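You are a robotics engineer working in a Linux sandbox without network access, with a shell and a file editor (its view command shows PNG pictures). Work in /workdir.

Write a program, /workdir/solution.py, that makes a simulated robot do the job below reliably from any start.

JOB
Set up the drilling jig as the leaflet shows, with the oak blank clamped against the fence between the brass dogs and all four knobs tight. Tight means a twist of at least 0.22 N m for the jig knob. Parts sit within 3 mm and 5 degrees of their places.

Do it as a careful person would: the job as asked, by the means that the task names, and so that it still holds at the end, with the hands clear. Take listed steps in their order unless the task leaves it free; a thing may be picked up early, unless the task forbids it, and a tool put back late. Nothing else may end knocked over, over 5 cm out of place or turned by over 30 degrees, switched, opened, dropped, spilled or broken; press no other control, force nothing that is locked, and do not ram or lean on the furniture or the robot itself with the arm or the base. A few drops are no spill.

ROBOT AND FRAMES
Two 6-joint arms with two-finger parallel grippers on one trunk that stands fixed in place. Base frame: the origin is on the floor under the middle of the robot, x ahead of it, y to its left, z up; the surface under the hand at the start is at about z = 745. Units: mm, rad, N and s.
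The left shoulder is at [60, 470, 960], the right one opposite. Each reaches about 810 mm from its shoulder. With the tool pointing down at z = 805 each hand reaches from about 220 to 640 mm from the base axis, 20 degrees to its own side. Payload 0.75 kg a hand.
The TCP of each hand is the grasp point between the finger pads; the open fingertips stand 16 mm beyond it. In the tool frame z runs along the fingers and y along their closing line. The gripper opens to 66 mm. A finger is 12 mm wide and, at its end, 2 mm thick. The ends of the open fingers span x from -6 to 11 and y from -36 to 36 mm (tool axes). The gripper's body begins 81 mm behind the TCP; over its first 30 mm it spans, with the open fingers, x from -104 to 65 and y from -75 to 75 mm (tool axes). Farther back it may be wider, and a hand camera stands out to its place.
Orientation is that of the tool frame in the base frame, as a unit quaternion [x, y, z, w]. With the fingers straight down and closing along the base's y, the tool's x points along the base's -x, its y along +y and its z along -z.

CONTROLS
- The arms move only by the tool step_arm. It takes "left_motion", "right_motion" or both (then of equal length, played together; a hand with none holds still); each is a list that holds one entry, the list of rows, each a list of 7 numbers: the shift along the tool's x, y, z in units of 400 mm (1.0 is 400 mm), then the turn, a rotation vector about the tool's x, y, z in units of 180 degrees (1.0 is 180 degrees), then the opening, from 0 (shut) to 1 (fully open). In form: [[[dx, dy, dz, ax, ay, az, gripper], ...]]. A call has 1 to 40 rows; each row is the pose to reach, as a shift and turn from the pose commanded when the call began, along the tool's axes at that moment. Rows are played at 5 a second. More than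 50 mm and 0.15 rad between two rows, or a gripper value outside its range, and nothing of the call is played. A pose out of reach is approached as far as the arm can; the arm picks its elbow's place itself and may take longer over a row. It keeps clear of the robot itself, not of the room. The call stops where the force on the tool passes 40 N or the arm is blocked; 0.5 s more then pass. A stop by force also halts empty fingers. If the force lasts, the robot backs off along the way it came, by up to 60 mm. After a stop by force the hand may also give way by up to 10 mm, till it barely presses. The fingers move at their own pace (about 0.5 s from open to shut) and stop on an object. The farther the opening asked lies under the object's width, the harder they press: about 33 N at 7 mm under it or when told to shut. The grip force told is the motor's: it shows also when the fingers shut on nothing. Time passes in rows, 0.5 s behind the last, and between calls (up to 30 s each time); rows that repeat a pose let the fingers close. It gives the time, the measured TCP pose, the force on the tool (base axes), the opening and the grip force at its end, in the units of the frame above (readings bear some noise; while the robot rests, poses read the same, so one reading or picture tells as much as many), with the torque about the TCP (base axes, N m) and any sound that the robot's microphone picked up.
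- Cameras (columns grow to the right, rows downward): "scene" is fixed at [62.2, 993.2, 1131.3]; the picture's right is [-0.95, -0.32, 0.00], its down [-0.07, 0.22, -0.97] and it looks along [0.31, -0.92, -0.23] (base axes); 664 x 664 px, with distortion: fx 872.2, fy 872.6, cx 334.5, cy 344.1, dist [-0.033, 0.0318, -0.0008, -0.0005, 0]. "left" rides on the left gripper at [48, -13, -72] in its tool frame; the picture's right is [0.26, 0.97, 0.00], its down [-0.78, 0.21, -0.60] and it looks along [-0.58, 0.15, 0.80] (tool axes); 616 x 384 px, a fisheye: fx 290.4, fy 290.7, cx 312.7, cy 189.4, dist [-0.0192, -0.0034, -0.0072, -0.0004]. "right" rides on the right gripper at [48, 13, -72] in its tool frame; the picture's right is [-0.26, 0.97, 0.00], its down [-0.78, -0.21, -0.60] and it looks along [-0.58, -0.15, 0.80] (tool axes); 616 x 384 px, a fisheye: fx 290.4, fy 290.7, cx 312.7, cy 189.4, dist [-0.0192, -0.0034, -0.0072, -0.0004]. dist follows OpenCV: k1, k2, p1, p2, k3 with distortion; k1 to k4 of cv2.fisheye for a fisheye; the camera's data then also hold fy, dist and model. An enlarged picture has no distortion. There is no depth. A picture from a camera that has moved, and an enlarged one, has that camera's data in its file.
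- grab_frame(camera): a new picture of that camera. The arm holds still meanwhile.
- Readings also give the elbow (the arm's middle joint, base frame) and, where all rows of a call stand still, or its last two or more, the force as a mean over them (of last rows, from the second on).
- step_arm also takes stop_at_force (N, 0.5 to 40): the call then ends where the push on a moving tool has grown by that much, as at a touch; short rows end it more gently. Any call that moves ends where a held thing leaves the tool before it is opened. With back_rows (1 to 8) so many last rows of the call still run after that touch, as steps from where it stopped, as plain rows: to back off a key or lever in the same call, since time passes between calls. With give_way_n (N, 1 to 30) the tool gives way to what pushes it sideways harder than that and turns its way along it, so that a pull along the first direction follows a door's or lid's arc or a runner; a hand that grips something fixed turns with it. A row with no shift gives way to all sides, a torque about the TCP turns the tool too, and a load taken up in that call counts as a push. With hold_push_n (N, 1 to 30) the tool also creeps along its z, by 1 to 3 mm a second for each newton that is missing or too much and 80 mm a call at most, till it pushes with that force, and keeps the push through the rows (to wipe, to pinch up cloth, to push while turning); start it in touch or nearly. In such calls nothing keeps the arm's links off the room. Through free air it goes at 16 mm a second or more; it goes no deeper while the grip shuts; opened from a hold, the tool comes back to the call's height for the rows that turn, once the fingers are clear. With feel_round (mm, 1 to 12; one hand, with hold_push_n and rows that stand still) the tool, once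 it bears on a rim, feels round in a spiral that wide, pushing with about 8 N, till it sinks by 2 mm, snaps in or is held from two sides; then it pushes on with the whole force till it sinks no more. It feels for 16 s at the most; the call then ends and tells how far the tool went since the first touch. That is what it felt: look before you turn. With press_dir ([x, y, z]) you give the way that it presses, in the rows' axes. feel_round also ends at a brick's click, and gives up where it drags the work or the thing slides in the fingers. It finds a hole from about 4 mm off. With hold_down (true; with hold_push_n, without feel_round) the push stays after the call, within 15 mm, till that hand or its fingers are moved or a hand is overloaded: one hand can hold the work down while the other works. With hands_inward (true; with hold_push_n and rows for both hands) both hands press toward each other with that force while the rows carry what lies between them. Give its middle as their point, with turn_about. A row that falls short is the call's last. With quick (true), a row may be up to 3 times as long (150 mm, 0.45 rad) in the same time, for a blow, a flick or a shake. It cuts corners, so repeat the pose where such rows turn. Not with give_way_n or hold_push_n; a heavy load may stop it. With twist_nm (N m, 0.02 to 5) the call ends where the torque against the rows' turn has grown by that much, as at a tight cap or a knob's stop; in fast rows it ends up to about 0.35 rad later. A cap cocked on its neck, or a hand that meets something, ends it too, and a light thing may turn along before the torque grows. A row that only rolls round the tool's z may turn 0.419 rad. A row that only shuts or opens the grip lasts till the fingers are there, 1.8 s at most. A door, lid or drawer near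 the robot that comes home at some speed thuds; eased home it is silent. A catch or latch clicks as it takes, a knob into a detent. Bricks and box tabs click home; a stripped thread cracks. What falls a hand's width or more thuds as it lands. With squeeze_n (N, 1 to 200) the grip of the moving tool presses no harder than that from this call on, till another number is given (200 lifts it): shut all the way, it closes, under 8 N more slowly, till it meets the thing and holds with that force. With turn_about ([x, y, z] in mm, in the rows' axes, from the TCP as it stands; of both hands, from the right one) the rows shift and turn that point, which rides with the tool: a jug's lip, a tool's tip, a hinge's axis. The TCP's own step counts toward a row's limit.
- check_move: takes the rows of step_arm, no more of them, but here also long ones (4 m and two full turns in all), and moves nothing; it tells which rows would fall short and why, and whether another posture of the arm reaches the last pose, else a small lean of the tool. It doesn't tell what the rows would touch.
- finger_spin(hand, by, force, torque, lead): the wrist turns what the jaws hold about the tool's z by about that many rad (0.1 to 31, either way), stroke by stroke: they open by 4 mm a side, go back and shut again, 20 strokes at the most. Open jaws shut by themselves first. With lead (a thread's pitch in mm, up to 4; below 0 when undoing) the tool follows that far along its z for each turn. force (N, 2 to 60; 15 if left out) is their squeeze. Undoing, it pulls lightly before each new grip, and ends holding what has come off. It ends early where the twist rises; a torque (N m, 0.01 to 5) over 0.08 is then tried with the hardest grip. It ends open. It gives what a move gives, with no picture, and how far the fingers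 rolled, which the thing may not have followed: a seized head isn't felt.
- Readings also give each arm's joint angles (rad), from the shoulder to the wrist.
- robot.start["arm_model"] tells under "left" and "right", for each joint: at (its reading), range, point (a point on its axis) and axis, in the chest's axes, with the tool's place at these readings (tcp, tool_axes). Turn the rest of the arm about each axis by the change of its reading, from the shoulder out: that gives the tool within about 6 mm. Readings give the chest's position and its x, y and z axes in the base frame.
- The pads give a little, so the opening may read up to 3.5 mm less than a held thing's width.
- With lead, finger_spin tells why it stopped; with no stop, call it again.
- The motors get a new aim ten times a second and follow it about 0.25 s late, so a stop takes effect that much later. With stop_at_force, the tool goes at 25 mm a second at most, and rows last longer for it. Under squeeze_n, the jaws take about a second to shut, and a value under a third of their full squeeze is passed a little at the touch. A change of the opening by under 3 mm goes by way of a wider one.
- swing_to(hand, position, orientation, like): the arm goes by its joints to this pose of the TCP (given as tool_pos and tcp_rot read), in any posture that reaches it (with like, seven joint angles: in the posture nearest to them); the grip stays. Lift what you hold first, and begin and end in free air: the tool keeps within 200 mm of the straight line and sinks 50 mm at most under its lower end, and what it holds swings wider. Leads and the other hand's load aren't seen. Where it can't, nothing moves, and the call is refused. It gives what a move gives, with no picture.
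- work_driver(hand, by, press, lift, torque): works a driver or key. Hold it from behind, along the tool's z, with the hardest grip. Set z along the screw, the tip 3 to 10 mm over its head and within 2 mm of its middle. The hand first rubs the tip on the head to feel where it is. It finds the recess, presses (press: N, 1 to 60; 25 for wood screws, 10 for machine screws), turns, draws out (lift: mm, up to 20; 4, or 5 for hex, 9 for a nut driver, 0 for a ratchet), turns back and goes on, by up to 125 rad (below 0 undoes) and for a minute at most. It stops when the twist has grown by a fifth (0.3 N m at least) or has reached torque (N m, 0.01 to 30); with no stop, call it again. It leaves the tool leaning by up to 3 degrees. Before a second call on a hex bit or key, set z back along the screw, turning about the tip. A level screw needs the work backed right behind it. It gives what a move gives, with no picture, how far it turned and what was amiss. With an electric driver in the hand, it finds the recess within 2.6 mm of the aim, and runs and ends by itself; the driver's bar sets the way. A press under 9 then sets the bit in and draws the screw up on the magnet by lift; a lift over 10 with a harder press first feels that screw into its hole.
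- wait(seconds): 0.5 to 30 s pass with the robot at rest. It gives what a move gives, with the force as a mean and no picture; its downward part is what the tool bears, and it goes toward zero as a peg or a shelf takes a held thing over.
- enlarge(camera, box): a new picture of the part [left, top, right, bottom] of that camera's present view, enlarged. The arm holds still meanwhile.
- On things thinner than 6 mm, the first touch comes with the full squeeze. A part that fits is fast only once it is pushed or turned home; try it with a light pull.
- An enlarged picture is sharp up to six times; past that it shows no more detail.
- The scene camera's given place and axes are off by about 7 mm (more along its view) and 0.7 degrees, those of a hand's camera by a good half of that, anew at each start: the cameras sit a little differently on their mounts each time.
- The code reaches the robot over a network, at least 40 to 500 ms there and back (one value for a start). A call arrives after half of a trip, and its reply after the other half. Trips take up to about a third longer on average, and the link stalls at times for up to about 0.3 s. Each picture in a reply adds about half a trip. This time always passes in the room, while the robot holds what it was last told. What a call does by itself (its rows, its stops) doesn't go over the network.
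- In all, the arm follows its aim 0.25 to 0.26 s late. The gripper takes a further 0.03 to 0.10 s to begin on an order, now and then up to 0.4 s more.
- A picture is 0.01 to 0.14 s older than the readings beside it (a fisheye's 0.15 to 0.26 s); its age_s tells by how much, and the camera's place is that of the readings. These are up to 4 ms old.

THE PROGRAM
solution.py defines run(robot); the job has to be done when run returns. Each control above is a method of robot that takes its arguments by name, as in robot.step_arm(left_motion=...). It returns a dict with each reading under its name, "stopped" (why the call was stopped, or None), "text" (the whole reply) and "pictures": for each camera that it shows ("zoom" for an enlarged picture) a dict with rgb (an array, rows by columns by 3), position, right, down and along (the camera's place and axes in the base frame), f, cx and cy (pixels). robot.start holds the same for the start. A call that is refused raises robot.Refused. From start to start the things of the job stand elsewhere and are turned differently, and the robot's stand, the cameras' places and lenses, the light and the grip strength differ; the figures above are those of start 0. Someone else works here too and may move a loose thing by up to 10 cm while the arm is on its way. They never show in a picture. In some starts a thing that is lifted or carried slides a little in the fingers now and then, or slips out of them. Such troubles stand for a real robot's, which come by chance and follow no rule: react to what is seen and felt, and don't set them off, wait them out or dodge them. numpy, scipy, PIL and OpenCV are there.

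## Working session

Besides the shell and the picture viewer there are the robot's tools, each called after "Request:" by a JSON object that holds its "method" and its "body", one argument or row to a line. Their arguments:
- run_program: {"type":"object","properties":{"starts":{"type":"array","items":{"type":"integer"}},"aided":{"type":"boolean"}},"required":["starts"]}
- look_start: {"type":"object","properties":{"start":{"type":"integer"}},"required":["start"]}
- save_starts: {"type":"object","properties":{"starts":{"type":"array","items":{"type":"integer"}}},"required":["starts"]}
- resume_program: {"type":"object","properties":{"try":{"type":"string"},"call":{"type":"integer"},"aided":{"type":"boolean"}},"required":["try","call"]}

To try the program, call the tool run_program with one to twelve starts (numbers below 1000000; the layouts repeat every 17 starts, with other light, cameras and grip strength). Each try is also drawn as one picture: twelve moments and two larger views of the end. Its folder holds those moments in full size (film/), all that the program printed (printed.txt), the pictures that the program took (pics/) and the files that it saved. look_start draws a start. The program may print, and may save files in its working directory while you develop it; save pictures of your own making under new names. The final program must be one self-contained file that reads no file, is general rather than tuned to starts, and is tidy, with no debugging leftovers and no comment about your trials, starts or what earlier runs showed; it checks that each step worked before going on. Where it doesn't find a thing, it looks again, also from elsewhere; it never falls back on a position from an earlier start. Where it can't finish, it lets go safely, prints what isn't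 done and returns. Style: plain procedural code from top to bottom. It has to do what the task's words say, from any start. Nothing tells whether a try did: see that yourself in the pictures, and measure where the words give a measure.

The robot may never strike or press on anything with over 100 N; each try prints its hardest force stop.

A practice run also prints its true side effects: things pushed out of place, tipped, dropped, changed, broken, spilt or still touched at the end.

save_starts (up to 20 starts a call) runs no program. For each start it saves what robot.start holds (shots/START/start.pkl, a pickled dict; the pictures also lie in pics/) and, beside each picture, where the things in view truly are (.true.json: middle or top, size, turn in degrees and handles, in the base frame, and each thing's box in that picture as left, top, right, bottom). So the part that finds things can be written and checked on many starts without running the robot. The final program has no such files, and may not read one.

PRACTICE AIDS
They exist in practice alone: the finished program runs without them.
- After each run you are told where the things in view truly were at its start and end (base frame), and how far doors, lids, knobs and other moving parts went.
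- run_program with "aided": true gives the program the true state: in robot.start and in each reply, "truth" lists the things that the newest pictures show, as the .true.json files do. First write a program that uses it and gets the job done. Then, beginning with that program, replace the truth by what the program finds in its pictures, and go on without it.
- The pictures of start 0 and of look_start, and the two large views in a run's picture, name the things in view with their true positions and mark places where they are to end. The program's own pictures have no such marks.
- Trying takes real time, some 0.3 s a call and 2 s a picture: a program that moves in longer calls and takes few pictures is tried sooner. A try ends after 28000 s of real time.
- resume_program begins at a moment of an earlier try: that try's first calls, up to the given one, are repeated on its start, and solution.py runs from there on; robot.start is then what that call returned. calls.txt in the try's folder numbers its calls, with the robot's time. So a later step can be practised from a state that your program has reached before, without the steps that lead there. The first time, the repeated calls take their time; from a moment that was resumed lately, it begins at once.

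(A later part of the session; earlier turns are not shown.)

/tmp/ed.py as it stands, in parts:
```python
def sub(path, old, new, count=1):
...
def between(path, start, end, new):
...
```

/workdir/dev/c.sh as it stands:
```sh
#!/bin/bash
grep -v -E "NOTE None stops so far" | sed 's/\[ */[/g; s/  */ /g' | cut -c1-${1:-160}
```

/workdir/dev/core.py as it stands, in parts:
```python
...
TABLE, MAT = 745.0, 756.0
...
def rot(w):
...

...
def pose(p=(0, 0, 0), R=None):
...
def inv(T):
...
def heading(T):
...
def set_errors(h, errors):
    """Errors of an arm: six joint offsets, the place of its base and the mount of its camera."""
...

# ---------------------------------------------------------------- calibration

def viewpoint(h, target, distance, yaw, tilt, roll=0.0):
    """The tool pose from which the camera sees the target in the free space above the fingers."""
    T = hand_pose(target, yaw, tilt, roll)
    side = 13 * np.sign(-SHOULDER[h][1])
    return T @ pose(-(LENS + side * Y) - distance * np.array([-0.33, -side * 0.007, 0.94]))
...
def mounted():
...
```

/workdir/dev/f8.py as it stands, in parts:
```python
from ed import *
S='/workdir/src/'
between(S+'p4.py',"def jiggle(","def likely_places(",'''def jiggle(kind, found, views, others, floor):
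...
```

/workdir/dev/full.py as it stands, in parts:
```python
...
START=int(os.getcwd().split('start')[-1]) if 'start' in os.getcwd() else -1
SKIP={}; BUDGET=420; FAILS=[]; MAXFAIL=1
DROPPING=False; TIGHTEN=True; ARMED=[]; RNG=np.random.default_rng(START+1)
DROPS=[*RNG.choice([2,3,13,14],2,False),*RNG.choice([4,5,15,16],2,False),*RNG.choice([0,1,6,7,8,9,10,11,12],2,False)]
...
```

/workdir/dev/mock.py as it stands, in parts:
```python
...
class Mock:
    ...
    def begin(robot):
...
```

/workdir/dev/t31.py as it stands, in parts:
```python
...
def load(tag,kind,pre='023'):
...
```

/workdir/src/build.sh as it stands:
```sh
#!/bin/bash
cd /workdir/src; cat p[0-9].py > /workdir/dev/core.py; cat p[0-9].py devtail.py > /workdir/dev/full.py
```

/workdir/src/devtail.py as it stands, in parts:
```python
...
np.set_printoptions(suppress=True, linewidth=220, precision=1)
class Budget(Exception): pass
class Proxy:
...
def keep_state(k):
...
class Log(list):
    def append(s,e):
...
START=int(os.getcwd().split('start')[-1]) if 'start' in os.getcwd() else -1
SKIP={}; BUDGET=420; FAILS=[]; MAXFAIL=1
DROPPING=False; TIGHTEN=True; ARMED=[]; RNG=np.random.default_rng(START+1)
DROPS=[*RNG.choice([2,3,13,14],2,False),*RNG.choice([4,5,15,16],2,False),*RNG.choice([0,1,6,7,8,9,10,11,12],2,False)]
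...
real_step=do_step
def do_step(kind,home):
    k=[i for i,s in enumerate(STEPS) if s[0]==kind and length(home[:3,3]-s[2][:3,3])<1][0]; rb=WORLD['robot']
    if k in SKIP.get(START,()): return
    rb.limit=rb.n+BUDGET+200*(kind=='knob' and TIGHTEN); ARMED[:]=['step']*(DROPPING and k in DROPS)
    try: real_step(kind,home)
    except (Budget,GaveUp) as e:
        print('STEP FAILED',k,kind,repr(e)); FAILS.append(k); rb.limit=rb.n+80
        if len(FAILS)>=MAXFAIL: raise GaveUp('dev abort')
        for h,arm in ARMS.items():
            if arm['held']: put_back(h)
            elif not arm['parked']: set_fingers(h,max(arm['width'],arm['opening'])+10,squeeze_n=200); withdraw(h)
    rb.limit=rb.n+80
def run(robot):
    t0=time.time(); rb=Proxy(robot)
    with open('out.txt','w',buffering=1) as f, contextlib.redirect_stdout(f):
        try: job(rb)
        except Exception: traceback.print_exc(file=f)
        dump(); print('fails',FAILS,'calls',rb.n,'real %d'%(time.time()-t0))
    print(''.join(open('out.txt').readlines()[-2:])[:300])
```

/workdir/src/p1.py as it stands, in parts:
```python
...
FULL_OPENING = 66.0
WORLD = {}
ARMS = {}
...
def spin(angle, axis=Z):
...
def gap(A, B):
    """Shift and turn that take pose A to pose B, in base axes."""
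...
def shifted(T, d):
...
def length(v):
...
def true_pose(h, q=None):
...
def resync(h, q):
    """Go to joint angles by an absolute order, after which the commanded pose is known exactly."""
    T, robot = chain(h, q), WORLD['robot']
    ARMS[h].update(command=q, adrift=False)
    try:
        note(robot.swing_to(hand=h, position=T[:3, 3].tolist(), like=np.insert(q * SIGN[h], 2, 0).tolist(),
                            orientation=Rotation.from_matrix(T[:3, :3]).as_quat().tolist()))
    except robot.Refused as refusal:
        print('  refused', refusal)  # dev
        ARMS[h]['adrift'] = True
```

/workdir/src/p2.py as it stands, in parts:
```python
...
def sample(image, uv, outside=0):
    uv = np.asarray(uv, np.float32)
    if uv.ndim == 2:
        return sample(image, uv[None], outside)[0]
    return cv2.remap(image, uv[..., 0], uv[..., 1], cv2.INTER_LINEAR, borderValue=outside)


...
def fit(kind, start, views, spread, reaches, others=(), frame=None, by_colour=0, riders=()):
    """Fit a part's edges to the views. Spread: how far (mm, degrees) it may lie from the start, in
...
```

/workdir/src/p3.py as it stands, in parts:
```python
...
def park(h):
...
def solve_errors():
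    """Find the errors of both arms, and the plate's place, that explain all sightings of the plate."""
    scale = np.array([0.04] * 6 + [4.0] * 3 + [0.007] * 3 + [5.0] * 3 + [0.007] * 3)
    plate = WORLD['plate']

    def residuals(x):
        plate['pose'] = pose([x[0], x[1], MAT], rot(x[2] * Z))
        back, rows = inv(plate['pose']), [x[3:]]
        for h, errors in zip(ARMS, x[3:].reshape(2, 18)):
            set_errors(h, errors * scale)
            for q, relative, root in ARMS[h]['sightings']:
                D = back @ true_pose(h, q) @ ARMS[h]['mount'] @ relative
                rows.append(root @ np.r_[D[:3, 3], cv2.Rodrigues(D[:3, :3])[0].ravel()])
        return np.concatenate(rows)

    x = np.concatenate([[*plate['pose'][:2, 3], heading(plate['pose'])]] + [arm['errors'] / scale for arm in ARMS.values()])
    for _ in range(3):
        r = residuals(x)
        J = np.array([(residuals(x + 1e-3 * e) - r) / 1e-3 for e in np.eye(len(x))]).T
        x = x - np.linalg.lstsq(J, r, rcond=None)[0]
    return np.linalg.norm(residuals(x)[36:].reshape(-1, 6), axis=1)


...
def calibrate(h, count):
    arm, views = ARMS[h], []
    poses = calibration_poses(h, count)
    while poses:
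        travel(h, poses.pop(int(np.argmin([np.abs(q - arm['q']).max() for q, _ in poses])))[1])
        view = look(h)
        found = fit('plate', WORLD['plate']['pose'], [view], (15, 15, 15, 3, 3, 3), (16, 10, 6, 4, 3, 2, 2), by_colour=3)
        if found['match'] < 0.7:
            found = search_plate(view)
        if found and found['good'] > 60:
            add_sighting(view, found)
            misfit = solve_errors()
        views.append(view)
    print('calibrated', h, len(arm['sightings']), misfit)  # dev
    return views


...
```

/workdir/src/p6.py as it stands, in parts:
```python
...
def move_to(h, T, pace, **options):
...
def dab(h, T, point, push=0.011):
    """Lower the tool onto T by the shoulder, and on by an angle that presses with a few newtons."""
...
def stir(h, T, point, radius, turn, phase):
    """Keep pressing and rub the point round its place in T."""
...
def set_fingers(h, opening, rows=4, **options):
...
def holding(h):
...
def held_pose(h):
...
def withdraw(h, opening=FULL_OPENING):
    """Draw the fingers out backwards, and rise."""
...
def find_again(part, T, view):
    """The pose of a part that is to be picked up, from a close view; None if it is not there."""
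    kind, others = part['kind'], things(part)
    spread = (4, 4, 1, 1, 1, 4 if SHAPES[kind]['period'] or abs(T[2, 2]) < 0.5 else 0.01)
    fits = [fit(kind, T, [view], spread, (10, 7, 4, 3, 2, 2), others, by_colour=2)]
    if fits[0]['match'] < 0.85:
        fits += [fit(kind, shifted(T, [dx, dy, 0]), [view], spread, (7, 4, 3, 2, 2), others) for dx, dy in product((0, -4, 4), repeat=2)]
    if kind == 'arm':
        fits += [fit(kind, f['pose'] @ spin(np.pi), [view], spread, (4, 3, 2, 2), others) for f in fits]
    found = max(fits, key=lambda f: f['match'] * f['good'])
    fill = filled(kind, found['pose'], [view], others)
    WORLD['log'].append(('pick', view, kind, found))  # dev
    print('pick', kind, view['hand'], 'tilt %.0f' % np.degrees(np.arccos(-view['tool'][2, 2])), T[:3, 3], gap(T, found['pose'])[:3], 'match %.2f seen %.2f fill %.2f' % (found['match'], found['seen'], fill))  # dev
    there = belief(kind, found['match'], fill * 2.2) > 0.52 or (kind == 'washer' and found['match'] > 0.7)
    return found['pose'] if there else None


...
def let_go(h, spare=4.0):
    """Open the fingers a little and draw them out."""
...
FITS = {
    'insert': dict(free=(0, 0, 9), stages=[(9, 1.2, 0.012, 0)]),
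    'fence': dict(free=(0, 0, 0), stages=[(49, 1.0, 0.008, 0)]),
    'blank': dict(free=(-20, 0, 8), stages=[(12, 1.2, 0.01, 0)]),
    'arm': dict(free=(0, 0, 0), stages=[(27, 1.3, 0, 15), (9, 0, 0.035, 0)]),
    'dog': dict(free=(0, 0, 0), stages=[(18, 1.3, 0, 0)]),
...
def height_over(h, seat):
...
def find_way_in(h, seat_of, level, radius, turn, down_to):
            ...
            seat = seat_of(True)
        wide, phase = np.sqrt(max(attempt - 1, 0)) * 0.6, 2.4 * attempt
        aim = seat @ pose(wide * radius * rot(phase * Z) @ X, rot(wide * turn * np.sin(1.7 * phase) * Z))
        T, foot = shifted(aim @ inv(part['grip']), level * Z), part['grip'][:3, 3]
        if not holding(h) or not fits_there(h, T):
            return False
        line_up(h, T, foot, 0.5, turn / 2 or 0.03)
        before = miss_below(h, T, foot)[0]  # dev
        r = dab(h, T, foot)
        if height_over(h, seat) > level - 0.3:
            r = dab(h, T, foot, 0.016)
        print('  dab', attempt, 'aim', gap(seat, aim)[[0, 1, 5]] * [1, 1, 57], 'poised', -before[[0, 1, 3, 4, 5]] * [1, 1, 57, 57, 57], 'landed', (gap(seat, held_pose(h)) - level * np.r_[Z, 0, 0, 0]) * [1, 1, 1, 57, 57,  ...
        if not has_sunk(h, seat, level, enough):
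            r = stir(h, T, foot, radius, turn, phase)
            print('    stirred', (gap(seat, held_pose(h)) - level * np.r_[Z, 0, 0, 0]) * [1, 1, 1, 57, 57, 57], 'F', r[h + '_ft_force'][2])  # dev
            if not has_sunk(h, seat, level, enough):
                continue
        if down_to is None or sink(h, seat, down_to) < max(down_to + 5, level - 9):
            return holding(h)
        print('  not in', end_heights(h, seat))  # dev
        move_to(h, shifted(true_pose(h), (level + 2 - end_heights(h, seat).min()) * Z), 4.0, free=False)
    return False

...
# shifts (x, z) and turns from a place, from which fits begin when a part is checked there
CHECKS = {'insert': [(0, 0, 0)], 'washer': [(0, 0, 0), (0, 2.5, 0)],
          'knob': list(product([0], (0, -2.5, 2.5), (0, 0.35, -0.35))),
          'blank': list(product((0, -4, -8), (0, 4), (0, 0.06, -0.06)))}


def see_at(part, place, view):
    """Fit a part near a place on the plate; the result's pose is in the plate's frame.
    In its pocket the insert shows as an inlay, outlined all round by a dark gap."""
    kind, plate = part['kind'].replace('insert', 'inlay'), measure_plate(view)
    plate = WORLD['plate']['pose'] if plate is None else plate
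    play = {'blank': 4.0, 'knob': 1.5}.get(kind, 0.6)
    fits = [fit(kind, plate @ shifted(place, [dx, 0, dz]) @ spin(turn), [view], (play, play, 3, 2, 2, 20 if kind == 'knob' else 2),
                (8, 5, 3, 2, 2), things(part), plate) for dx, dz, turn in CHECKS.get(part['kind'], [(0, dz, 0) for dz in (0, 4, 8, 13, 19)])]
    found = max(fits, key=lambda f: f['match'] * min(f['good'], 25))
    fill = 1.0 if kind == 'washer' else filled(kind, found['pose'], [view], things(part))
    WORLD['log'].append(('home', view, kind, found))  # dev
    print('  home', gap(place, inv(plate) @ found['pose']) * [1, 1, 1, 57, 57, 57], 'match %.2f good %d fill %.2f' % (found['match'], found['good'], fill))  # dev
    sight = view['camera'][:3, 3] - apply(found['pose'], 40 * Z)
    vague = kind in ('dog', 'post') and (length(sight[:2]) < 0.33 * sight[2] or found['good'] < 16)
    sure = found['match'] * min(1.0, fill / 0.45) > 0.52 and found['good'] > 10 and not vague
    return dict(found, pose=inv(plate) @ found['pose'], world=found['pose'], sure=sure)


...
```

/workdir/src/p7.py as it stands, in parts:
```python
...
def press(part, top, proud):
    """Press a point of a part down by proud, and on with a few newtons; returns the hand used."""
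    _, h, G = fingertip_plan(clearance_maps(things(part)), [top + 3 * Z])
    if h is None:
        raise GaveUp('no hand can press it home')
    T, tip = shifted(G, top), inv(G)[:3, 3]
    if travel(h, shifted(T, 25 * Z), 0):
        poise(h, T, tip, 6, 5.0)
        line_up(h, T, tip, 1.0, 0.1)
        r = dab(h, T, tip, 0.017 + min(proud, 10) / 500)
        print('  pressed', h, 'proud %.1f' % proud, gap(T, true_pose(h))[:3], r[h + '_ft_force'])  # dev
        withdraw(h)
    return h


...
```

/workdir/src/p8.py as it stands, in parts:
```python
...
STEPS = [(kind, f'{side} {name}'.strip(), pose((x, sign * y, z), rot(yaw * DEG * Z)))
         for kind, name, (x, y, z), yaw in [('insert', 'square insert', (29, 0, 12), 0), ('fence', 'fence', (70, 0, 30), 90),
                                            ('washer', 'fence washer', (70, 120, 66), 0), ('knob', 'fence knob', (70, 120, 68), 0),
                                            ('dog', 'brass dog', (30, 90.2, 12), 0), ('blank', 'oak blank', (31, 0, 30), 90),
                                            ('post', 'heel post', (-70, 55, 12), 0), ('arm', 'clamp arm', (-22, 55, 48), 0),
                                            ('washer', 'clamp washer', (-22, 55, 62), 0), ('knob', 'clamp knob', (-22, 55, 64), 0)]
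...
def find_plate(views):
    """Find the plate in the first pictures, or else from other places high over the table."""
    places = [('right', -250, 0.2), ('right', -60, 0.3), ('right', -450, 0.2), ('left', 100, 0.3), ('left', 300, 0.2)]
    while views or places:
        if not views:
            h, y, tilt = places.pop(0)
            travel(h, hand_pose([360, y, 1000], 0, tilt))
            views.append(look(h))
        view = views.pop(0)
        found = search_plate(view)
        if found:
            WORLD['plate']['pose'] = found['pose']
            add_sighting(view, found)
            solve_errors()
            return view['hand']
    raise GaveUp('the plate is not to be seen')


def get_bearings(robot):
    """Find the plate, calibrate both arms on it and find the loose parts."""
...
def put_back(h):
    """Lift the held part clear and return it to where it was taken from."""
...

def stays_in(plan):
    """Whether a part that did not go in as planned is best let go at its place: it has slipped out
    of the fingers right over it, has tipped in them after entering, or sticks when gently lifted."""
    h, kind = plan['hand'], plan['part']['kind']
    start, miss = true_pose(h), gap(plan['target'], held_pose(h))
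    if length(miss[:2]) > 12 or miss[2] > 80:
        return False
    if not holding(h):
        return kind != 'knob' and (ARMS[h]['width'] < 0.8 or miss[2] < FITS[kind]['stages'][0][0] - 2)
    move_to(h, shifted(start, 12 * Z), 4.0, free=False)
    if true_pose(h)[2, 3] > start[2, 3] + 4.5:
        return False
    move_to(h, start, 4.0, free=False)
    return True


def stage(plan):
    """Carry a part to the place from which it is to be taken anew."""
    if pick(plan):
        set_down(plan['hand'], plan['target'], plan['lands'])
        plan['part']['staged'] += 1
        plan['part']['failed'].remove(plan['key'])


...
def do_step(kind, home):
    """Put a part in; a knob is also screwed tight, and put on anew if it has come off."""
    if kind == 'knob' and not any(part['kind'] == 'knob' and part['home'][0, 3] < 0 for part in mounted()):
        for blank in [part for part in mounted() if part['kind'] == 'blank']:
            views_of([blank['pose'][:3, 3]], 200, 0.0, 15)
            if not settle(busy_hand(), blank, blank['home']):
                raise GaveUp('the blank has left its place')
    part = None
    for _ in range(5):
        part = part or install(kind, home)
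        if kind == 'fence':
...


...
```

```bash
cd /workdir; cat src/p5.py; cat dev/mock.py; cat dev/ed.py
```

```text
# ---------------------------------------------------------------- choosing grasps

# width between the pads; heights of the fingertips and of the pads' contact in the part's frame (fingertips
# that are higher than the contact go on down till they scrape the ground); places along the part
HOLDS = {
    'insert': dict(width=50, depths=[(10, 14)], along=[0]),
    'fence': dict(width=28, depths=[(12, 24), (20, 28)], along=[0, 15, 30]),
    'blank': dict(width=50, depths=[(7, 12.5)], along=[0, 15, 30]),
    'arm': dict(width=24, depths=[(2.5, 8), (6.5, 10.5)], along=[-12, -30, 10, 30]),
    'dog': dict(width=19, depths=[(23, 31)], along=[0]),
    'post': dict(width=16, depths=[(21, 28)], along=[0]),
    'washer': dict(width=24, depths=[(-3, 1), (2.5, 1)], along=[0]),
    'knob': dict(width=37, depths=[(9, 17)], along=[0]),
}
TILTS = (0, 8, 15, 22, 30, 37, 45, -10, -20, -30, -45)
MARGINS = {10: 0.0, 6: 0.5, 3: 1.5, 1: 3.5}
EASY = 4.4
FIRST_TURN = 40 * DEG


def grasp_at(along, yaw, tilt, tip, contact):
    """The tool's pose in a part's frame, with the lowest corner of the fingertips at the height tip."""
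    corner = 5.2 * abs(np.sin(tilt))
    back = max((contact - tip - corner) / np.cos(tilt), 1.5)
    height = tip + corner + back * np.cos(tilt)
    return hand_pose([along, 0, height], yaw, tilt) @ pose([-2.6, 0, back - 16])


def grasps(kind):
    """Ways to hold a part: a cost, the tool's pose in the part's frame, the width between the
    pads and whether the hold is exact enough to put the part in."""
    hold, options = HOLDS[kind], []
    _, _, half_x, half_y, _, top = SHAPES[kind]['solids'][-1]
    for k, (tip, contact) in enumerate(hold['depths']):
        for n, along in enumerate(hold['along']):
            for yaw in {'arm': (0, np.pi), 'knob': (np.pi / 6,)}.get(kind, (0,)):
                for tilt in TILTS:
                    G = grasp_at(along if kind == 'arm' else -along * np.sign(tilt), yaw, tilt * DEG, tip, contact)
                    if kind == 'knob' and not tilt:
                        G[:2, 3] = 0
                    if tip > contact:
                        G[0, 3] += np.clip(tilt / 8, -3.5, 3.5)
                    body = apply(G, BODY)
                    over = (np.abs(body[:, 0]) < half_x + 8) & (np.abs(body[:, 1]) < (half_y or half_x) + 8)
                    if (tilt or not along or kind == 'arm') and not np.any(over & (body[:, 2] < top + 7)):
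                        cost = (6 if kind == 'washer' else 0.8) * k + (0.4 if kind == 'arm' else 1.0) * n + (abs(tilt) / 18) ** 1.5 + (tilt < 0) * 0.3
                        options.append(dict(cost=cost, pose=G, width=hold['width'], exact=True, scrapes=tip > contact))
    return options + [dict(cost=cost, pose=G, width=width, exact=False) for cost, G, width in rough_grasps(kind)]


def rough_grasps(kind):
    """Cost, pose and width of the holds that only serve to set a part down anew: where it lies on its side,
    leans on something or is hard to reach."""
    _, _, half_x, half_y, _, top = SHAPES[kind]['solids'][-1]
    if kind in ('dog', 'post'):
        return [(2.0, hand_pose([0, 0, 22], 0, tilt * DEG) @ pose([-2.6, 0, -11]), HOLDS[kind]['width'])
                for tilt in (-110, -90, -70, 70, 90, 110)]
    if kind == 'knob':
        return ([(2.5, hand_pose([0, 0, 17], 0, tilt * DEG) @ pose([-2.6, 0, -9]), 41) for tilt in range(-135, 136, 15)]
                + [(2.5, hand_pose([0, 0, 5], yaw, tilt * DEG) @ pose([-2.6, 0, -13]), 21) for tilt in (128, 135, 142) for yaw in (0, np.pi / 6)])
    options, aside = [], min(0.6 * half_x, 30)
    for roll, along, yaw, tilt in product(np.array([-90, -35, -15, -7, 0, 7, 15, 35, 90]) * DEG, (0, -aside, aside),
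                                          (0, np.pi)[:1 + (kind == 'arm')], (0, 0.35, -0.35)):
        held = min(top, 16) if abs(roll) < 0.5 else top
        width = 2 * half_y * np.cos(roll) + held * abs(np.sin(roll))
        depth = 3 - half_y / 2 if abs(roll) > 1 else 3 + abs(roll) * 3
        G = pose([along, 0, top - held / 2], rot(roll * X)) @ hand_pose([0, 0, 0], yaw, tilt) @ pose([-2.6, 0, depth - 16])
        if abs(roll) < 0.5:
            G = shifted(G, (top - (held - 2 if roll else 6) - apply(G, fingers(width + 4))[:, 2].min()) * Z)
        options.append((3.0 + abs(along) / 30 + abs(tilt), G, width))
    return options * bool(half_y)


GRASPS = {kind: grasps(kind) for kind in HOLDS}


def variants(kind, T, any_turn=False):
    """The poses that look the same as T, or that serve as well."""
    period = 0 if any_turn else SHAPES[kind]['period']
    if not period:
        level = np.cross(T[:3, 2], Z)
        if length(level) > 0.3:
            T = T @ spin(np.arctan2(-level @ T[:3, 0], level @ T[:3, 1]))
        period = np.pi / 12
    return [T @ spin(k * period) for k in range(round(2 * np.pi / period))]


def clearance_maps(items):
    heights = height_map(items)
    return {margin: widened(heights, margin) for margin in MARGINS}


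def crowding(maps, T, opening):
    """A cost for how near the hand at T comes to its surroundings; infinite where it does not fit."""
    room = headroom(maps[6], apply(T, BODY))
    if room < 4:
        return np.inf
    tips = apply(T, fingers(opening))
    for margin, cost in MARGINS.items():
        if headroom(maps[margin], tips) > 0.5:
            return cost + max(0, 14 - room) / 8
    return np.inf


def strain(h, T):
    """A cost for the arm's posture at T; infinite where it does not reach with some play."""
    q = joints_for(h, T, 0.03) if T[2, 2] < -0.5 and abs(T[2, 1]) < 0.85 else None
    if q is None or joints_for(h, shifted(T, 45 * Z)) is None:
        return np.inf
    return 3 * max(0, 0.85 - q[2]) + 4 * abs(T[2, 1]) + 20 * max(0, abs(T[2, 1]) - 0.68) + 0.15 * abs(q[5]) + 2 * max(0, abs(q[5]) - 2.7) + 0.3 * abs(q[3])


def holds_at(kind, T, maps, keys=None, turn=0.0):
    """For each hand and grasp that works on a part at T, and on through a turn, the cost and the look-alike pose to use."""
    options, alike = {}, variants(kind, T, bool(turn))
    for h, k in keys or [(h, k) for h in ARMS for k in range(len(GRASPS[kind]))]:
        grasp, best = GRASPS[kind][k], np.inf
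        for cost, V in sorted(((strain(h, V @ grasp['pose']), V) for V in alike), key=lambda option: option[0]):
            if cost >= best:
                break
            cost += crowding(maps, V @ grasp['pose'], grasp['width'] + 4)
            if turn:
                end = V @ spin(turn) @ grasp['pose']
                cost = max(cost, strain(h, end) + crowding(maps, end, grasp['width'] + 4))
            if cost < best and (not turn or abs(joints_for(h, end)[5] - joints_for(h, V @ grasp['pose'])[5]) < 2):
                best, options[h, k] = cost, (cost, V)
    return options


def effort(kind, holds):
    """The cost of the easiest of these holds."""
    return min((GRASPS[kind][k]['cost'] + cost for (_, k), (cost, _) in holds.items()), default=np.inf)


def carry_plan(part, sources, targets):
    """The cheapest grasp that works at both ends of a carry."""
    plans = [dict(cost=GRASPS[part['kind']][k]['cost'] + cost + targets[h, k][0] + 1.5 * part['failed'].count((h, k)),
                  part=part, hand=h, key=(h, k), grasp=GRASPS[part['kind']][k], source=source, target=targets[h, k][1])
             for (h, k), (cost, source) in sources.items() if (h, k) in targets]
    return min(plans, key=lambda plan: plan['cost'], default=dict(cost=np.inf))


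def free_spots(kind, rest, maps, count):
    """Places on the mat or the plate with room for a part that rests so, spread evenly."""
    low, high = WORLD['mat']
    footing = apply(rest, part_points(kind))[::3] * [1, 1, 0]
    period = 2 * np.pi if rest[2, 2] < 0.5 else min(SHAPES[kind]['period'], np.pi) * bool(SHAPES[kind]['solids'][0][3])
    places = [[x, y, MAT] for x in np.arange(low[0] + 25, high[0] - 24, 15) for y in np.arange(low[1] + 25, high[1] - 24, 15)]
    if kind == 'insert':
        places += list(apply(WORLD['plate']['pose'], [[-68, 0, 30], [-62, -112, 30], [-62, 112, 30]]))
    spots = []
    for place in places:
        for yaw in np.arange(0, period + 0.01, np.pi / 6):
            T = pose(place, rot(yaw * Z))
            points = apply(T, footing)
            if headroom(maps[10], points) > -1 and np.all(points[:, :2] > low + 4) and np.all(points[:, :2] < high - 4):
                spots.append(T)
    chosen, apart = [], np.full(len(spots), np.inf)
    turns = 2 * np.pi / (period or 1)
    marks = np.array([[*T[:3, 3] * [1, 1, 9], 70 * np.cos(turns * heading(T)), 70 * np.sin(turns * heading(T))] for T in spots])
    for _ in range(min(count, len(spots))):
        chosen.append(int(apart.argmax()))
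        apart = np.minimum(apart, np.linalg.norm(marks - marks[chosen[-1]], axis=1))
    return [spots[k] for k in chosen]


def leaning(kind, roll):
    """A bar's pose on one long edge, from which it falls flat when let go."""
    half_y = SHAPES[kind]['solids'][0][3]
    return pose([0, np.sign(roll) * half_y * (np.cos(roll) - 1), half_y * abs(np.sin(roll))], rot(roll * X))


def staging_plan(part, sources, targets, maps):
    """Set a part down where it can be taken anew: by the other hand, or the right way up."""
    kind, plans = part['kind'], []
    _, _, _, half_y, _, top = SHAPES[kind]['solids'][0]
    steepest = min(np.arctan(2 * half_y / top) - 4 * DEG, 50 * DEG)
    rolls = [0] if any(GRASPS[kind][k]['exact'] for _, k in sources) or not half_y else np.linspace(-steepest, steepest, 5)
    for spot in free_spots(kind, pose(), maps, 60):
        onward = carry_plan(new_part(kind), holds_at(kind, spot, maps, list(targets)), targets)['cost']
        for roll in rolls if onward < np.inf else ():
            first = carry_plan(part, sources, holds_at(kind, spot @ leaning(kind, roll), maps, list(sources)))
            plans.append(dict(first, cost=0.6 * first['cost'] + onward + 2, lands=spot))
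    if kind in ('dog', 'post', 'knob') and part['pose'][2, 2] < 0.5 and all(plan['cost'] > 14 for plan in plans):
        rest = rests(kind)[1][0]
        for spot in free_spots(kind, rest, maps, 60):
            there = holds_at(kind, spot @ rest, maps)
            onward = carry_plan(new_part(kind), there, holds_at(kind, spot, maps, list(there)))['cost'] if there else np.inf
            first = carry_plan(part, sources, there)
            plans.append(dict(first, cost=0.6 * first['cost'] + onward + 6, lands=spot @ rest))
    return min(plans, key=lambda plan: plan['cost'], default=dict(cost=np.inf))


def seats(kind, goal, maps):
    """The holds that are exact enough to put a part in at its goal."""
    exact = [(h, k) for h in ARMS for k, grasp in enumerate(GRASPS[kind]) if grasp['exact']]
    return holds_at(kind, goal, maps, exact, -FIRST_TURN * (kind == 'knob'))


def plan_for(part, goal):
    """Carry a part to its goal with one grasp if that is easy, or else by way of another place."""
    kind, maps = part['kind'], clearance_maps(things(part))
    sources, targets = holds_at(kind, part['pose'], maps), seats(kind, goal, maps)
    best = carry_plan(part, sources, targets)
    if best['cost'] > (50 if kind == 'washer' else EASY) and sources and targets:
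        staged = staging_plan(part, sources, targets, maps)
        if staged['cost'] + 2 * part['staged'] < best['cost']:
            return staged
    return best
import sys,pickle,time,os,contextlib,io
import full as c; from full import *
class Mock:
    class Refused(Exception): pass
    def __init__(s,start): s.start=start; s.q={}; s.w={'left':66,'right':66}; s.t=0; s.cmd={}; s.rows=0
    def reply(s):
        r=dict(stopped=None,text='',time_s=s.t)
        for h in ARMS:
            q=s.q[h]; T=chain(h,q)
            r.update({h+'_joint angles':np.insert(q*SIGN[h],2,0),h+'_tool_pos':T[:3,3],h+'_tcp_rot':Rotation.from_matrix(T[:3,:3]).as_quat(),h+'_gripper_width':s.w[h],h+'_ft_force':[0,0,0],h+'_torque':[0,0,.5 if getattr(s,'left',1)<=0 else .05],h+'_finger_force':9})
        return r
    def step_arm(s,left_motion=None,right_motion=None,**kw):
        h='left' if left_motion else 'right'; rows=(left_motion or right_motion)[0]; assert 1<=len(rows)<=40
        last=pose()
        for row in rows:
            D=pose(np.array(row[:3])*400,rot(np.array(row[3:6])*np.pi)); d=gap(last,D); roll=length((inv(last)@D)[:2,2])<1e-6 and length(d[:3])<1e-3
            assert length(d[:3])<50 and length(d[3:])<(.419 if roll else .15),(d,roll); assert 0<=row[6]<=1; last=D
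        f=sys._getframe(1)
        while f.f_code.co_name!='send': f=f.f_back
        q=f.f_locals['q']; assert np.all(q>LOW-.08) and np.all(q<HIGH+.08),q
        s.q[h]=q-ARMS[h]['lag'][:,0]; s.t+=len(rows)*.2+.8; s.rows+=len(rows)
        names=[]
        while f: names.append(f); f=f.f_back
        N=[f.f_code.co_name for f in names]
        if 'start_thread' in N and 'poise' not in N and 'find_way_in' not in N: s.q[h]=ARMS[h]['q']
        s.w[h]=rows[-1][6]*66
        if not s.w[h]: s.w[h]=35 if 'tighten' in N else ARMS[h]['held']['width']-1 if ARMS[h]['held'] else names[N.index('pick')].f_locals['width']-1 if 'pick' in N else 0
        if 'turn_knob' in N:
            L=names[N.index('turn_knob')].f_locals; a=min(L['start']-L['end'],s.left); s.left-=a; s.phase=L['start']-a if s.left>0 or a>0 else s.phase
            if s.left<=0 and 'twist_nm' in kw: return dict(s.reply(),stopped='twist')
        if 'start_thread' in N: s.left=37; s.phase=0
        return s.reply()
    def grab_frame(s,camera): s.t+=.5; return dict(s.reply(),pictures={camera:None})
    def swing_to(s,**kw): return s.reply()
def fake_fit(kind,start,views,*a,**k):
    f=sys._getframe(1); N=[]
    while f: N.append(f.f_code.co_name); f=f.f_back
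    if 'see_knob' in N and kind=='knob':
        z=68 if start[0,3]>WORLD['plate']['pose'][0,3]+20 else 64
        start=pose([*start[:2,3],MAT+z+M.left/2/np.pi*1.25],rot(M.phase*Z))
    return dict(pose=start,match=1,good=100,seen=1,covariance=np.eye(6))
c.fit=fake_fit; c.filled=lambda *a:1; c.make_view=lambda h,p:dict(tool=true_pose(h),still=True,hand=h,camera=true_pose(h)@pose([48,0,-73])); c.keep_state=lambda k:0; c.BUDGET=1000; c.learn_lag=lambda *a:0
for st in [int(a) for a in sys.argv[1:]]:
    n,W,A,P=pickle.load(open(f'det{st}.pkl','rb')); M=Mock(None); rb=Proxy(M); t0=time.time()
    def begin(robot):
        WORLD.clear(); WORLD.update(W,robot=robot,refuted=[]); ARMS.clear(); ARMS.update(A); PARTS[:]=[new_part(p['kind'],p['pose']) for p in P]
        for h,a in ARMS.items(): a['adrift']=False; a['lag'][:,1]=0; M.q[h]=a['q']
        robot.log.append(dict(r=M.reply()))
    c.begin=begin; c.get_bearings=lambda r:0
    with open(f'/tmp/mock{st}.txt','w') as f, contextlib.redirect_stdout(f): c.job(rb)
    L=open(f'/tmp/mock{st}.txt').read().split('\n')
    print(st,'cpu %.0f robot %.0f calls %d'%(time.time()-t0,M.t,rb.n),L[-2][:90],'| staged',[l.split()[1] for l in L if 'staged' in l],[' '.join(l.split()[1:6:2]) for l in L if l.startswith('tighten')],[l.split()[1:4:2] for l in L if l.startswith('  pushed')],[l[8:60] for l in L if l.startswith('  early') and 'inf' in l])
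def sub(path, old, new, count=1):
    s=open(path).read()
    assert s.count(old)>=1, (path, old[:70])
    assert count!=1 or s.count(old)==1, ('many', path, old[:70])
    open(path,'w').write(s.replace(old,new))
def between(path, start, end, new):
    s=open(path).read(); a=s.index(start); b=s.index(end,a+1) if end else len(s)
    open(path,'w').write(s[:a]+new+s[b:])
```

```bash
cd /workdir; awk '/^== arm/{on=1} /^== washer/{on=0} on' runs/031_start61/out.txt | grep -E "^(==|pick|  miss|#|LOOK|  home|  pressed)" | dev/c.sh 150; echo; awk '/^== arm/{on=1} /^== washer/{on=0} on' runs/031_start68/out.txt | grep -E "^(==|pick|  miss|#|LOOK|  home|  pressed)" | dev/c.sh 220; echo;  awk '/^== dog/{on=1} /^== blank/{on=0} on' runs/031_start63/out.txt | dev/c.sh 130 | head -40; for s in 64 69; do grep -B4 -A4 "LOOKED washer" runs/031_start$s/out.txt | dev/c.sh 150; done
```

```text
== arm [-22. 55. 48.] right cost 0.8 call 771 1463.2
pick arm right tilt 5 [498.4 -538.8 756.8] [0.7 0. -1.4] match 0.90 seen 0.71 fill 0.98
== arm [-22. 55. 48.] right cost 0.9 call 773 1471.3
pick arm right tilt 5 [499.1 -538.8 755.3] [0.9 -0.7 -1.7] match 0.89 seen 1.00 fill 1.00
== arm [-22. 55. 48.] right cost 1.5 call 775 1473.8
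pick arm right tilt 5 [500. -539.5 753.6] [-0.8 0.6 0.6] match 0.87 seen 0.82 fill 1.00
 miss [-1.4 1.3 -0.6] [-1.4 1. -0.2] width 23.4
 home [0. 0.1 -0.3 1.5 -0.1 -0.1] match 0.91 good 63 fill 1.00
== arm [-22. -55. 48.] right cost 4.0 call 816 1536.6
pick arm right tilt 15 [586.6 -358.7 755.2] [0.1 0.2 -0.5] match 0.99 seen 1.00 fill 1.00
 miss [1.1 -0.5 0.7] [1. -0.8 0.8] width 23.5
 home [-0.2 -0.2 0.1 1. 0.4 -0.3] match 0.89 good 86 fill 1.00

== arm [-22. 55. 48.] right cost 0.4 call 684 1168.7
pick arm right tilt 0 [417.4 -456.3 755.7] [0.1 -0.3 0.6] match 1.00 seen 0.83 fill 1.00
 miss [0.2 0.9 0.4] [0.8 0.6 0.2] width 23.2
 home [-0.2 -0. -0.5 1. 0.6 0.2] match 0.89 good 64 fill 1.00
== arm [-22. -55. 48.] right cost 4.9 call 717 1214.9
pick arm right tilt 1 [375.1 -588.8 744.8] [0.1 -0.3 -0.2] match 0.99 seen 1.00 fill 1.00
# 730 STOPPED stopped in row 1 (right hand): the force on the tool passed its limit at 40 N (the readings are from after the stop); the commanded pose is now the measured one stopped in row 1 (right hand): the force on t
 miss [-5.4 2.8 -7.3] [-7.8 3.4 -8.1] width 10.2
LOOKED arm True last [375.2 -589. 744.6] calls 4 11s truth []
LOOKED arm True last [378.7 -605.8 745.3] calls 4 12s truth []
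== arm [-22. -55. 48.] right cost 0.6 call 749 1274.5
pick arm right tilt 0 [378.2 -602.1 745.4] [0.4 -0. -0.5] match 0.92 seen 1.00 fill 1.00
 miss [-0.6 0.4 0. ] [-0.5 0.3 -0.2] width 23.2
 home [0.8 -0.3 -0.9 -1.5 0. 0.6] match 0.95 good 81 fill 1.00

== dog [30. 90.2 12. ] left cost 3.5 staged call 489 885.0
pick dog left tilt 8 [536.6 97.7 755.7] [0.9 -0.7 -1.7] match 0.85 seen 1.00 fill 0.84
 miss [-1.5 0.5 -0.9] [-1.3 -0.1 -0.8] width 17.9
 grip [-0.1 0.8 -0.3 -0.9 -0.1 0.2] match 0.87 good 33
 set down [276.1 10.6 756. ] [-1.3 1.1 -0.3 0.5 0.3 -0.3]
== dog [30. 90.2 12. ] right cost 1.2 call 504 917.9
pick dog right tilt 10 [274.9 11.8 756. ] [-1.3 0.8 0.1] match 0.88 seen 1.00 fill 0.86
 miss [-0.4 -1.4 0.1] [-0.4 -1.3 0.2] width 18.1
 regrip? 0.52 12 -> 0.68 19 [4.3 0.9 -7.6 1.4 -8.5 -0. ]
 grip [4.6 0.4 8.1 -0.8 10.6 -0. ] match 0.68 good 19
 plate [0.1 -0.3 0.2 -0.1 -0.2 0. ] match 0.67 good 110 [0.1 0.1 0.1]
 dab 0 aim [0. 0. 0.] poised [0.2 -0.7 -0.6 0.2 -0. ] landed [-1.1 -2.3 -5.3 -0.9 0.6 0. ] F -0.6
 sink [0.4 0. 9. 0.2 -0.1 0. ] F [6.3, 5.8, 4.8]
 sink [2.4 0.9 8.3 0.4 -0.5 0. ] F [-2.8, -2.8, 8.2]
 sink [5.2 1.7 7.1 0.6 -0.5 -0.1] F [-4.5, -4.4, 4.3]
 sink [6.1 1.9 6.7 0.6 -0.5 -0.2] F [-1.2, -1.9, 7.9]
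 plate [0.2 0.1 0.2 -0.1 -0.2 -0.1] match 0.93 good 162 [0.1 0.1 0.2]
 home [-0.2 0.1 0.2 0.2 -0.9 -0. ] match 0.35 good 13 fill 0.18
 plate [-0. 0.2 -0.2 -0.1 -0.1 -0.1] match 0.92 good 219 [0.1 0.1 0.1]
 home [-0.4 -0. 16.7 -3.1 0.4 0. ] match 0.42 good 22 fill 0.98
 plate [-0. -0. 0.1 -0.1 -0.1 0.1] match 0.95 good 168 [0.1 0.1 0.1]
 home [-0.4 -0.1 20.7 2.4 -1.3 -0. ] match 0.42 good 23 fill 0.94
 plate [-0.2 -0. -0.2 -0.1 -0.1 -0. ] match 0.92 good 214 [0.1 0.1 0.1]
 home [-1. -0.5 16.9 -3.9 2.6 -0. ] match 0.53 good 29 fill 0.98
 pressed right proud 16.8 [-4. -3.2 -19.8] [-2.9, -2.0, 0.9]
 plate [0.4 -0. -0.1 -0.1 -0. 0.1] match 0.99 good 133 [0.1 0.1 0.2]
 home [0. 0.3 18. 2.7 1.8 -0. ] match 0.40 good 22 fill 0.96
 plate [-0.3 -0. 0.1 -0.1 -0.1 -0.1] match 0.92 good 207 [0.1 0.1 0.1]
 home [-0.3 0.4 16.3 -2.6 -0.1 0. ] match 0.43 good 24 fill 0.97
 plate [0.1 0.1 0. -0.1 -0.1 0.1] match 0.99 good 167 [0.1 0.1 0.1]
 home [0.1 0.5 15.5 2.3 1.6 -0. ] match 0.44 good 21 fill 0.97
 plate [-0.2 -0.1 -0.1 -0.1 -0.1 -0.1] match 0.97 good 217 [0.1 0.1 0.1]
 home [0.3 0.3 16.3 -2.4 1.2 0. ] match 0.36 good 17 fill 0.97
 found dog [490.2 -81.9 788.1] tilt 34 score 0.79
LOOKED dog True last [492.9 -82. 784.9] calls 4 9s truth []
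nudge dog 3.3871213492375696 [-0.5 0.9 0. ] 823.4161396200552 20
 pushed right tilt 8 by 20.0 [-9. 16.5 -1.4] [-3.0, -3.3, 1.1]
 found dog [490.3 -82.1 787.6] tilt 34 score 0.77
LOOKED dog True last [480.3 -64.5 788.1] calls 4 9s truth []
== dog [30. 90.2 12. ] right cost 8.3 staged call 571 1049.2
 plate [-0.2 -0.1 -0. 0.2 -0. -0. ] match 0.94 good 195 [0.1 0.1 0.2]
 dab 1 aim [0. 0. 0.] poised [3. -4.5 -0.1 -0.2 -0.5] landed [4.2 -3.9 5.6 0.2 -0.5 -0.6] F 13.2
 stirred [4.4 -3.8 5.4 1.4 0.4 -0.7] F 12.1
 found washer [341. -242.5 756. ] tilt 0 score 0.70
LOOKED washer True last [334.8 -235.8 772.8] calls 4 13s truth []
== washer [70. -120. 66.] right cost 6.5 call 202 415.1
pick washer right tilt 0 [341. -242.5 756. ] [1. 0.6 -0.7] match 0.65 seen 1.00 fill 0.97
 miss [0.2 -1.3 -0.1] [-1.4 0.9 2.1] width 21.3
 grip [-0.9 0.2 -0.8 -0.7 -0.9 -0. ] match 0.81 good 30
== washer [-22. 55. 62.] right cost 1.1 call 844 1789.5
pick washer right tilt 0 [355. -13.1 764. ] [0.9 0.3 -0.7] match 0.86 seen 1.00 fill 1.00
 miss [0.6 -1.3 -0.6] [1.4 -1.3 -0.5] width 20.8
 found washer [332.6 -487.1 756. ] tilt 0 score 0.69
LOOKED washer True last [329.3 -479.6 770.7] calls 4 9s truth []
== washer [-22. 55. 62.] right cost 6.5 call 862 1834.2
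pick washer right tilt 0 [332.6 -487.1 756. ] [0.3 -0.2 -1.2] match 0.90 seen 1.00 fill 1.00
 miss [-1.3 0.1 0.1] [-0.5 -0.1 2.1] width 21.3
 regrip? 0.77 30 -> 0.79 31 [-0.3 -0.1 0.6 -0.6 0.6 0. ]
```

```bash
cd /workdir; mkdir -p bak/d; cp src/*.py bak/d/; cat > /tmp/e1.py <<'E'
import sys; sys.path.insert(0,'/workdir/dev')
from ed import *
S='/workdir/src/'
sub(S+'p1.py',"""    except robot.Refused as refusal:
        print('  refused', refusal)  # dev
""","""    except robot.Refused:
        print('  refused')  # dev
""")
sub(S+'p2.py',"""    uv = np.asarray(uv, np.float32)
    if uv.ndim == 2:
""","""    uv = np.asarray(uv, np.float32)
    if not uv.size:
        return np.zeros(uv.shape[:-1] + image.shape[2:], image.dtype)
    if uv.ndim == 2:
""")
sub(S+'p3.py',"""    return np.linalg.norm(residuals(x)[36:].reshape(-1, 6), axis=1)
""","""    residuals(x)
    WORLD['misfit'] = np.linalg.norm(residuals(x)[36:].reshape(-1, 6), axis=1)  # dev
""")
sub(S+'p3.py',"            misfit = solve_errors()\n","            solve_errors()\n")
sub(S+'p3.py',"len(arm['sightings']), misfit)","len(arm['sightings']), WORLD['misfit'])")
sub(S+'p6.py',"""        r = dab(h, T, foot)
        if height_over(h, seat) > level - 0.3:
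            r = dab(h, T, foot, 0.016)
""","""        dab(h, T, foot)
        if height_over(h, seat) > level - 0.3:
            dab(h, T, foot, 0.016)
""")
sub(S+'p6.py',"            r = stir(h, T, foot, radius, turn, phase)\n","            stir(h, T, foot, radius, turn, phase)\n")
sub(S+'p6.py',"'F', r[h + '_ft_force'][2])","'F', WORLD['robot'].log[-1]['r'][h + '_ft_force'][2])",2)
sub(S+'p7.py',"        r = dab(h, T, tip,","        dab(h, T, tip,")
sub(S+'p7.py',"[:3], r[h + '_ft_force'])  # dev","[:3], WORLD['robot'].log[-1]['r'][h + '_ft_force'])  # dev")
between(S+'p6.py',"CHECKS = {","def see_at",'''CHECKS = {'insert': [(0, 0, 0)], 'washer': [(0, 0, 0), (0, 2.5, 0)],
          'knob': list(product([0], (0, -2.5, 2.5), (0, 0.35, -0.35))),
          'blank': list(product((0, -4, -8), (0, 4), (0, 0.06, -0.06))),
          **{kind: [(0, dz, 0) for dz in (0, 4, 8, 13, 19, 25, 31, 37, 43) if dz <= FITS[kind]['stages'][0][0] + 1]
             for kind in ('fence', 'arm', 'dog', 'post')}}


''')
sub(S+'p6.py',"CHECKS.get(part['kind'], [(0, dz, 0) for dz in (0, 4, 8, 13, 19)])]","CHECKS[part['kind']]]")
sub(S+'p6.py',"""    if kind == 'arm':
        fits += [fit(kind, f['pose'] @ spin(np.pi), [view], spread, (4, 3, 2, 2), others) for f in fits]
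    found = max(fits, key=lambda f: f['match'] * f['good'])
""","""    found = max(fits, key=lambda f: f['match'] * f['good'])
    if kind == 'arm':
        reverse = fit(kind, found['pose'] @ spin(np.pi), [view], spread, (4, 3, 2, 2), others)
        found = reverse if reverse['match'] > found['match'] + 0.04 else found
""")
between(S+'p8.py',"def stays_in","def stage",'''def sticks(h):
    """Whether the held part stays behind when it is gently lifted."""
    start = true_pose(h)
    move_to(h, shifted(start, 12 * Z), 4.0, free=False)
    if true_pose(h)[2, 3] > start[2, 3] + 4.5:
        return False
    move_to(h, start, 4.0, free=False)
    return True


def stays_in(plan):
    """Whether a part that did not go in as planned is best let go at its place: it has slipped out
    of the fingers right over it, has tipped in them after entering, or sticks there."""
    h, kind = plan['hand'], plan['part']['kind']
    miss = gap(plan['target'], held_pose(h))
    if length(miss[:2]) > 12 or miss[2] > 80:
        return False
    if not holding(h):
        return kind != 'knob' and (ARMS[h]['width'] < 0.8 or miss[2] < FITS[kind]['stages'][0][0] - 2)
    return sticks(h)


''')
sub(S+'p8.py',"""    part = None
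    for _ in range(5):
""","""    part = next((part for part in mounted() if part['kind'] == kind and length(gap(part['home'], home)[:2]) < 5), None)
    for _ in range(5):
""")
between(S+'p8.py',"def run(robot)",None,'''def clear_hands():
    """Let go of whatever the fingers hold, where it cannot fall, and take both hands away."""
    for h, arm in ARMS.items():
        if arm['held'] and holding(h) and sticks(h):
            let_go(h)
        elif arm['held']:
            put_back(h)
        elif arm['opening'] < FULL_OPENING:
            set_fingers(h, arm['width'] + 8, squeeze_n=200)
            withdraw(h)
        park(h)


def persist(action, *arguments):
    """Carry out an action; if it fails, clear the hands and begin it once more."""
    try:
        action(*arguments)
    except Exception:
        print('RETRY', traceback.format_exc()[-700:])  # dev
        clear_hands()
        action(*arguments)


def run(robot):
    begin(robot)
    WORLD['log'] = Log()  # dev
    steps = list(STEPS)
    try:
        get_bearings(robot)
        persist(fetch_early)
        while steps:
            keep_state(len(STEPS) - len(steps))  # dev
            persist(do_step, steps[0][0], steps[0][2])
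            steps.pop(0)
        print('The jig is set up.')
    except Exception as reason:
        print(f'Stopped at the {steps[0][1]}: {reason}. Not done: {", ".join(step[1] for step in steps)}.')
    clear_hands()
''')
sub(S+'devtail.py',"class Budget(Exception): pass","class Budget(BaseException): pass\nclass Abort(BaseException): pass")
between(S+'devtail.py',"    try: real_step(kind,home)","def run(robot)",'''    try: real_step(kind,home)
    except Budget as e:
        print('STEP FAILED',k,kind,repr(e)); FAILS.append(k); rb.limit=rb.n+80; clear_hands()
        if len(FAILS)>=MAXFAIL: raise Abort()
    except Exception as e:
        TRIED.append(k)
        if TRIED.count(k)<2: raise
        print('STEP FAILED',k,kind,repr(e)); FAILS.append(k); rb.limit=rb.n+80; clear_hands()
        if len(FAILS)>=MAXFAIL: raise Abort()
    rb.limit=rb.n+80
''')
sub(S+'devtail.py',"FAILS=[];","FAILS=[]; TRIED=[];")
sub(S+'devtail.py',"ARMED[:]=['step']*(DROPPING and k in DROPS)","ARMED[:]=['step']*(DROPPING and k in DROPS and k not in TRIED)")
sub(S+'devtail.py',"except Exception: traceback.print_exc(file=f)","except BaseException: traceback.print_exc(file=f)")
E
python /tmp/e1.py && src/build.sh && cd dev && python mock.py 0 14; grep -n "def solve_errors" -A26 ../src/p3.py
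```

```text
0 cpu 23 robot 1296 calls 661 The jig is set up. | staged ['dog', 'dog', 'post', 'knob'] ['right 37 115', 'right 0 335', 'right 0 335', 'right 0 335'] [['right', '0']] []
14 cpu 16 robot 1291 calls 666 The jig is set up. | staged ['insert', 'dog', 'dog'] ['right 30 90', 'right 0 335', 'right 0 335', 'right 0 335'] [['right', '0']] []
172:def solve_errors():
173-    """Find the errors of both arms, and the plate's place, that explain all sightings of the plate."""
174-    scale = np.array([0.04] * 6 + [4.0] * 3 + [0.007] * 3 + [5.0] * 3 + [0.007] * 3)
175-    plate = WORLD['plate']
176-
177-    def residuals(x):
178-        plate['pose'] = pose([x[0], x[1], MAT], rot(x[2] * Z))
179-        back, rows = inv(plate['pose']), [x[3:]]
180-        for h, errors in zip(ARMS, x[3:].reshape(2, 18)):
181-            set_errors(h, errors * scale)
182-            for q, relative, root in ARMS[h]['sightings']:
183-                D = back @ true_pose(h, q) @ ARMS[h]['mount'] @ relative
184-                rows.append(root @ np.r_[D[:3, 3], cv2.Rodrigues(D[:3, :3])[0].ravel()])
185-        return np.concatenate(rows)
186-
187-    x = np.concatenate([[*plate['pose'][:2, 3], heading(plate['pose'])]] + [arm['errors'] / scale for arm in ARMS.values()])
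188-    for _ in range(3):
189-        r = residuals(x)
190-        J = np.array([(residuals(x + 1e-3 * e) - r) / 1e-3 for e in np.eye(len(x))]).T
191-        x = x - np.linalg.lstsq(J, r, rcond=None)[0]
192-    residuals(x)
193-    WORLD['misfit'] = np.linalg.norm(residuals(x)[36:].reshape(-1, 6), axis=1)  # dev
194-
195-
196-def calibration_poses(h, count):
197-    """Reachable, clear and widely differing poses from which an arm's camera sees the plate."""
198-    random = np.random.default_rng(1)
```

```bash
cd /workdir; cat > /tmp/e2.py <<'E'
import sys; sys.path.insert(0,'/workdir/dev')
from ed import *
S='/workdir/src/'
between(S+'p3.py',"def solve_errors","def calibration_poses",'''def adopt(unknowns):
    """Take on values for the plate's place and heading and, in units of their usual size, the errors of both arms."""
    WORLD['plate']['pose'] = pose([*unknowns[:2], MAT], rot(unknowns[2] * Z))
    for h, errors in zip(ARMS, unknowns[3:].reshape(2, 18)):
        set_errors(h, errors * USUAL_ERRORS)


def misfits(unknowns):
    """How unusual these values are, and how far each sighting of the plate differs from what they predict."""
    adopt(unknowns)
    back, rows = inv(WORLD['plate']['pose']), [unknowns[3:]]
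    for h, arm in ARMS.items():
        for q, relative, root in arm['sightings']:
            D = back @ true_pose(h, q) @ arm['mount'] @ relative
            rows.append(root @ np.r_[D[:3, 3], cv2.Rodrigues(D[:3, :3])[0].ravel()])
    return np.concatenate(rows)


def solve_errors():
    """Find the errors of both arms, and the plate's place, that explain all sightings of the plate."""
    plate = WORLD['plate']['pose']
    unknowns = np.concatenate([[*plate[:2, 3], heading(plate)]] + [arm['errors'] / USUAL_ERRORS for arm in ARMS.values()])
    for _ in range(3):
        now = misfits(unknowns)
        J = np.array([(misfits(unknowns + 1e-3 * step) - now) / 1e-3 for step in np.eye(len(unknowns))]).T
        unknowns = unknowns - np.linalg.lstsq(J, now, rcond=None)[0]
    WORLD['misfit'] = np.linalg.norm(misfits(unknowns)[36:].reshape(-1, 6), axis=1)  # dev
    adopt(unknowns)


''')
sub(S+'p3.py',"""# ---------------------------------------------------------------- calibration

""","""# ---------------------------------------------------------------- calibration

USUAL_ERRORS = np.array([0.04] * 6 + [4.0] * 3 + [0.007] * 3 + [5.0] * 3 + [0.007] * 3)


""")
E
python /tmp/e2.py && src/build.sh && cd dev && cat > t61.py <<'E'
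import pickle,numpy as np,core
from core import *
n,W,A,P=pickle.load(open('/workdir/runs/031_start60/state0.pkl','rb'))
WORLD.update(W); ARMS.update(A)
old={h:a['errors'].copy() for h,a in ARMS.items()}; p=WORLD['plate']['pose'].copy()
for h in ARMS: set_errors(h,np.zeros(18))
solve_errors(); solve_errors()
print(gap(p,WORLD['plate']['pose']),[np.abs(old[h]-ARMS[h]['errors']).max() for h in ARMS],WORLD['misfit'].round(1))
E
python t61.py; python mock.py 3; cd ..; sed 's/^DROPPING=False; TIGHTEN=True/DROPPING=True; TIGHTEN=False/; s/MAXFAIL=1/MAXFAIL=3/' dev/full.py > solution.py; grep -n "^DROPPING\|MAXFAIL=" solution.py
```

```text
[-8.16616534e-08 -1.98508843e-07  0.00000000e+00  0.00000000e+00
  0.00000000e+00 -4.70134034e-10] [np.float64(2.2671020061260094e-07), np.float64(2.2557535755973745e-07)] [2.  2.1 1.3 1.7 1.3 0.9 1.7 1.7 2.5 1.2 1.2 1.3 1.8 1.4 0.8 2.  0.8 2.3
 1. ]
3 cpu 24 robot 1302 calls 660 The jig is set up. | staged ['dog', 'dog', 'post'] ['right 30 105', 'right 0 340', 'right 0 335', 'right 0 335'] [['right', '0']] []
2311:SKIP={}; BUDGET=420; FAILS=[]; TRIED=[]; MAXFAIL=3
2312:DROPPING=True; TIGHTEN=False; ARMED=[]; RNG=np.random.default_rng(START+1)
```

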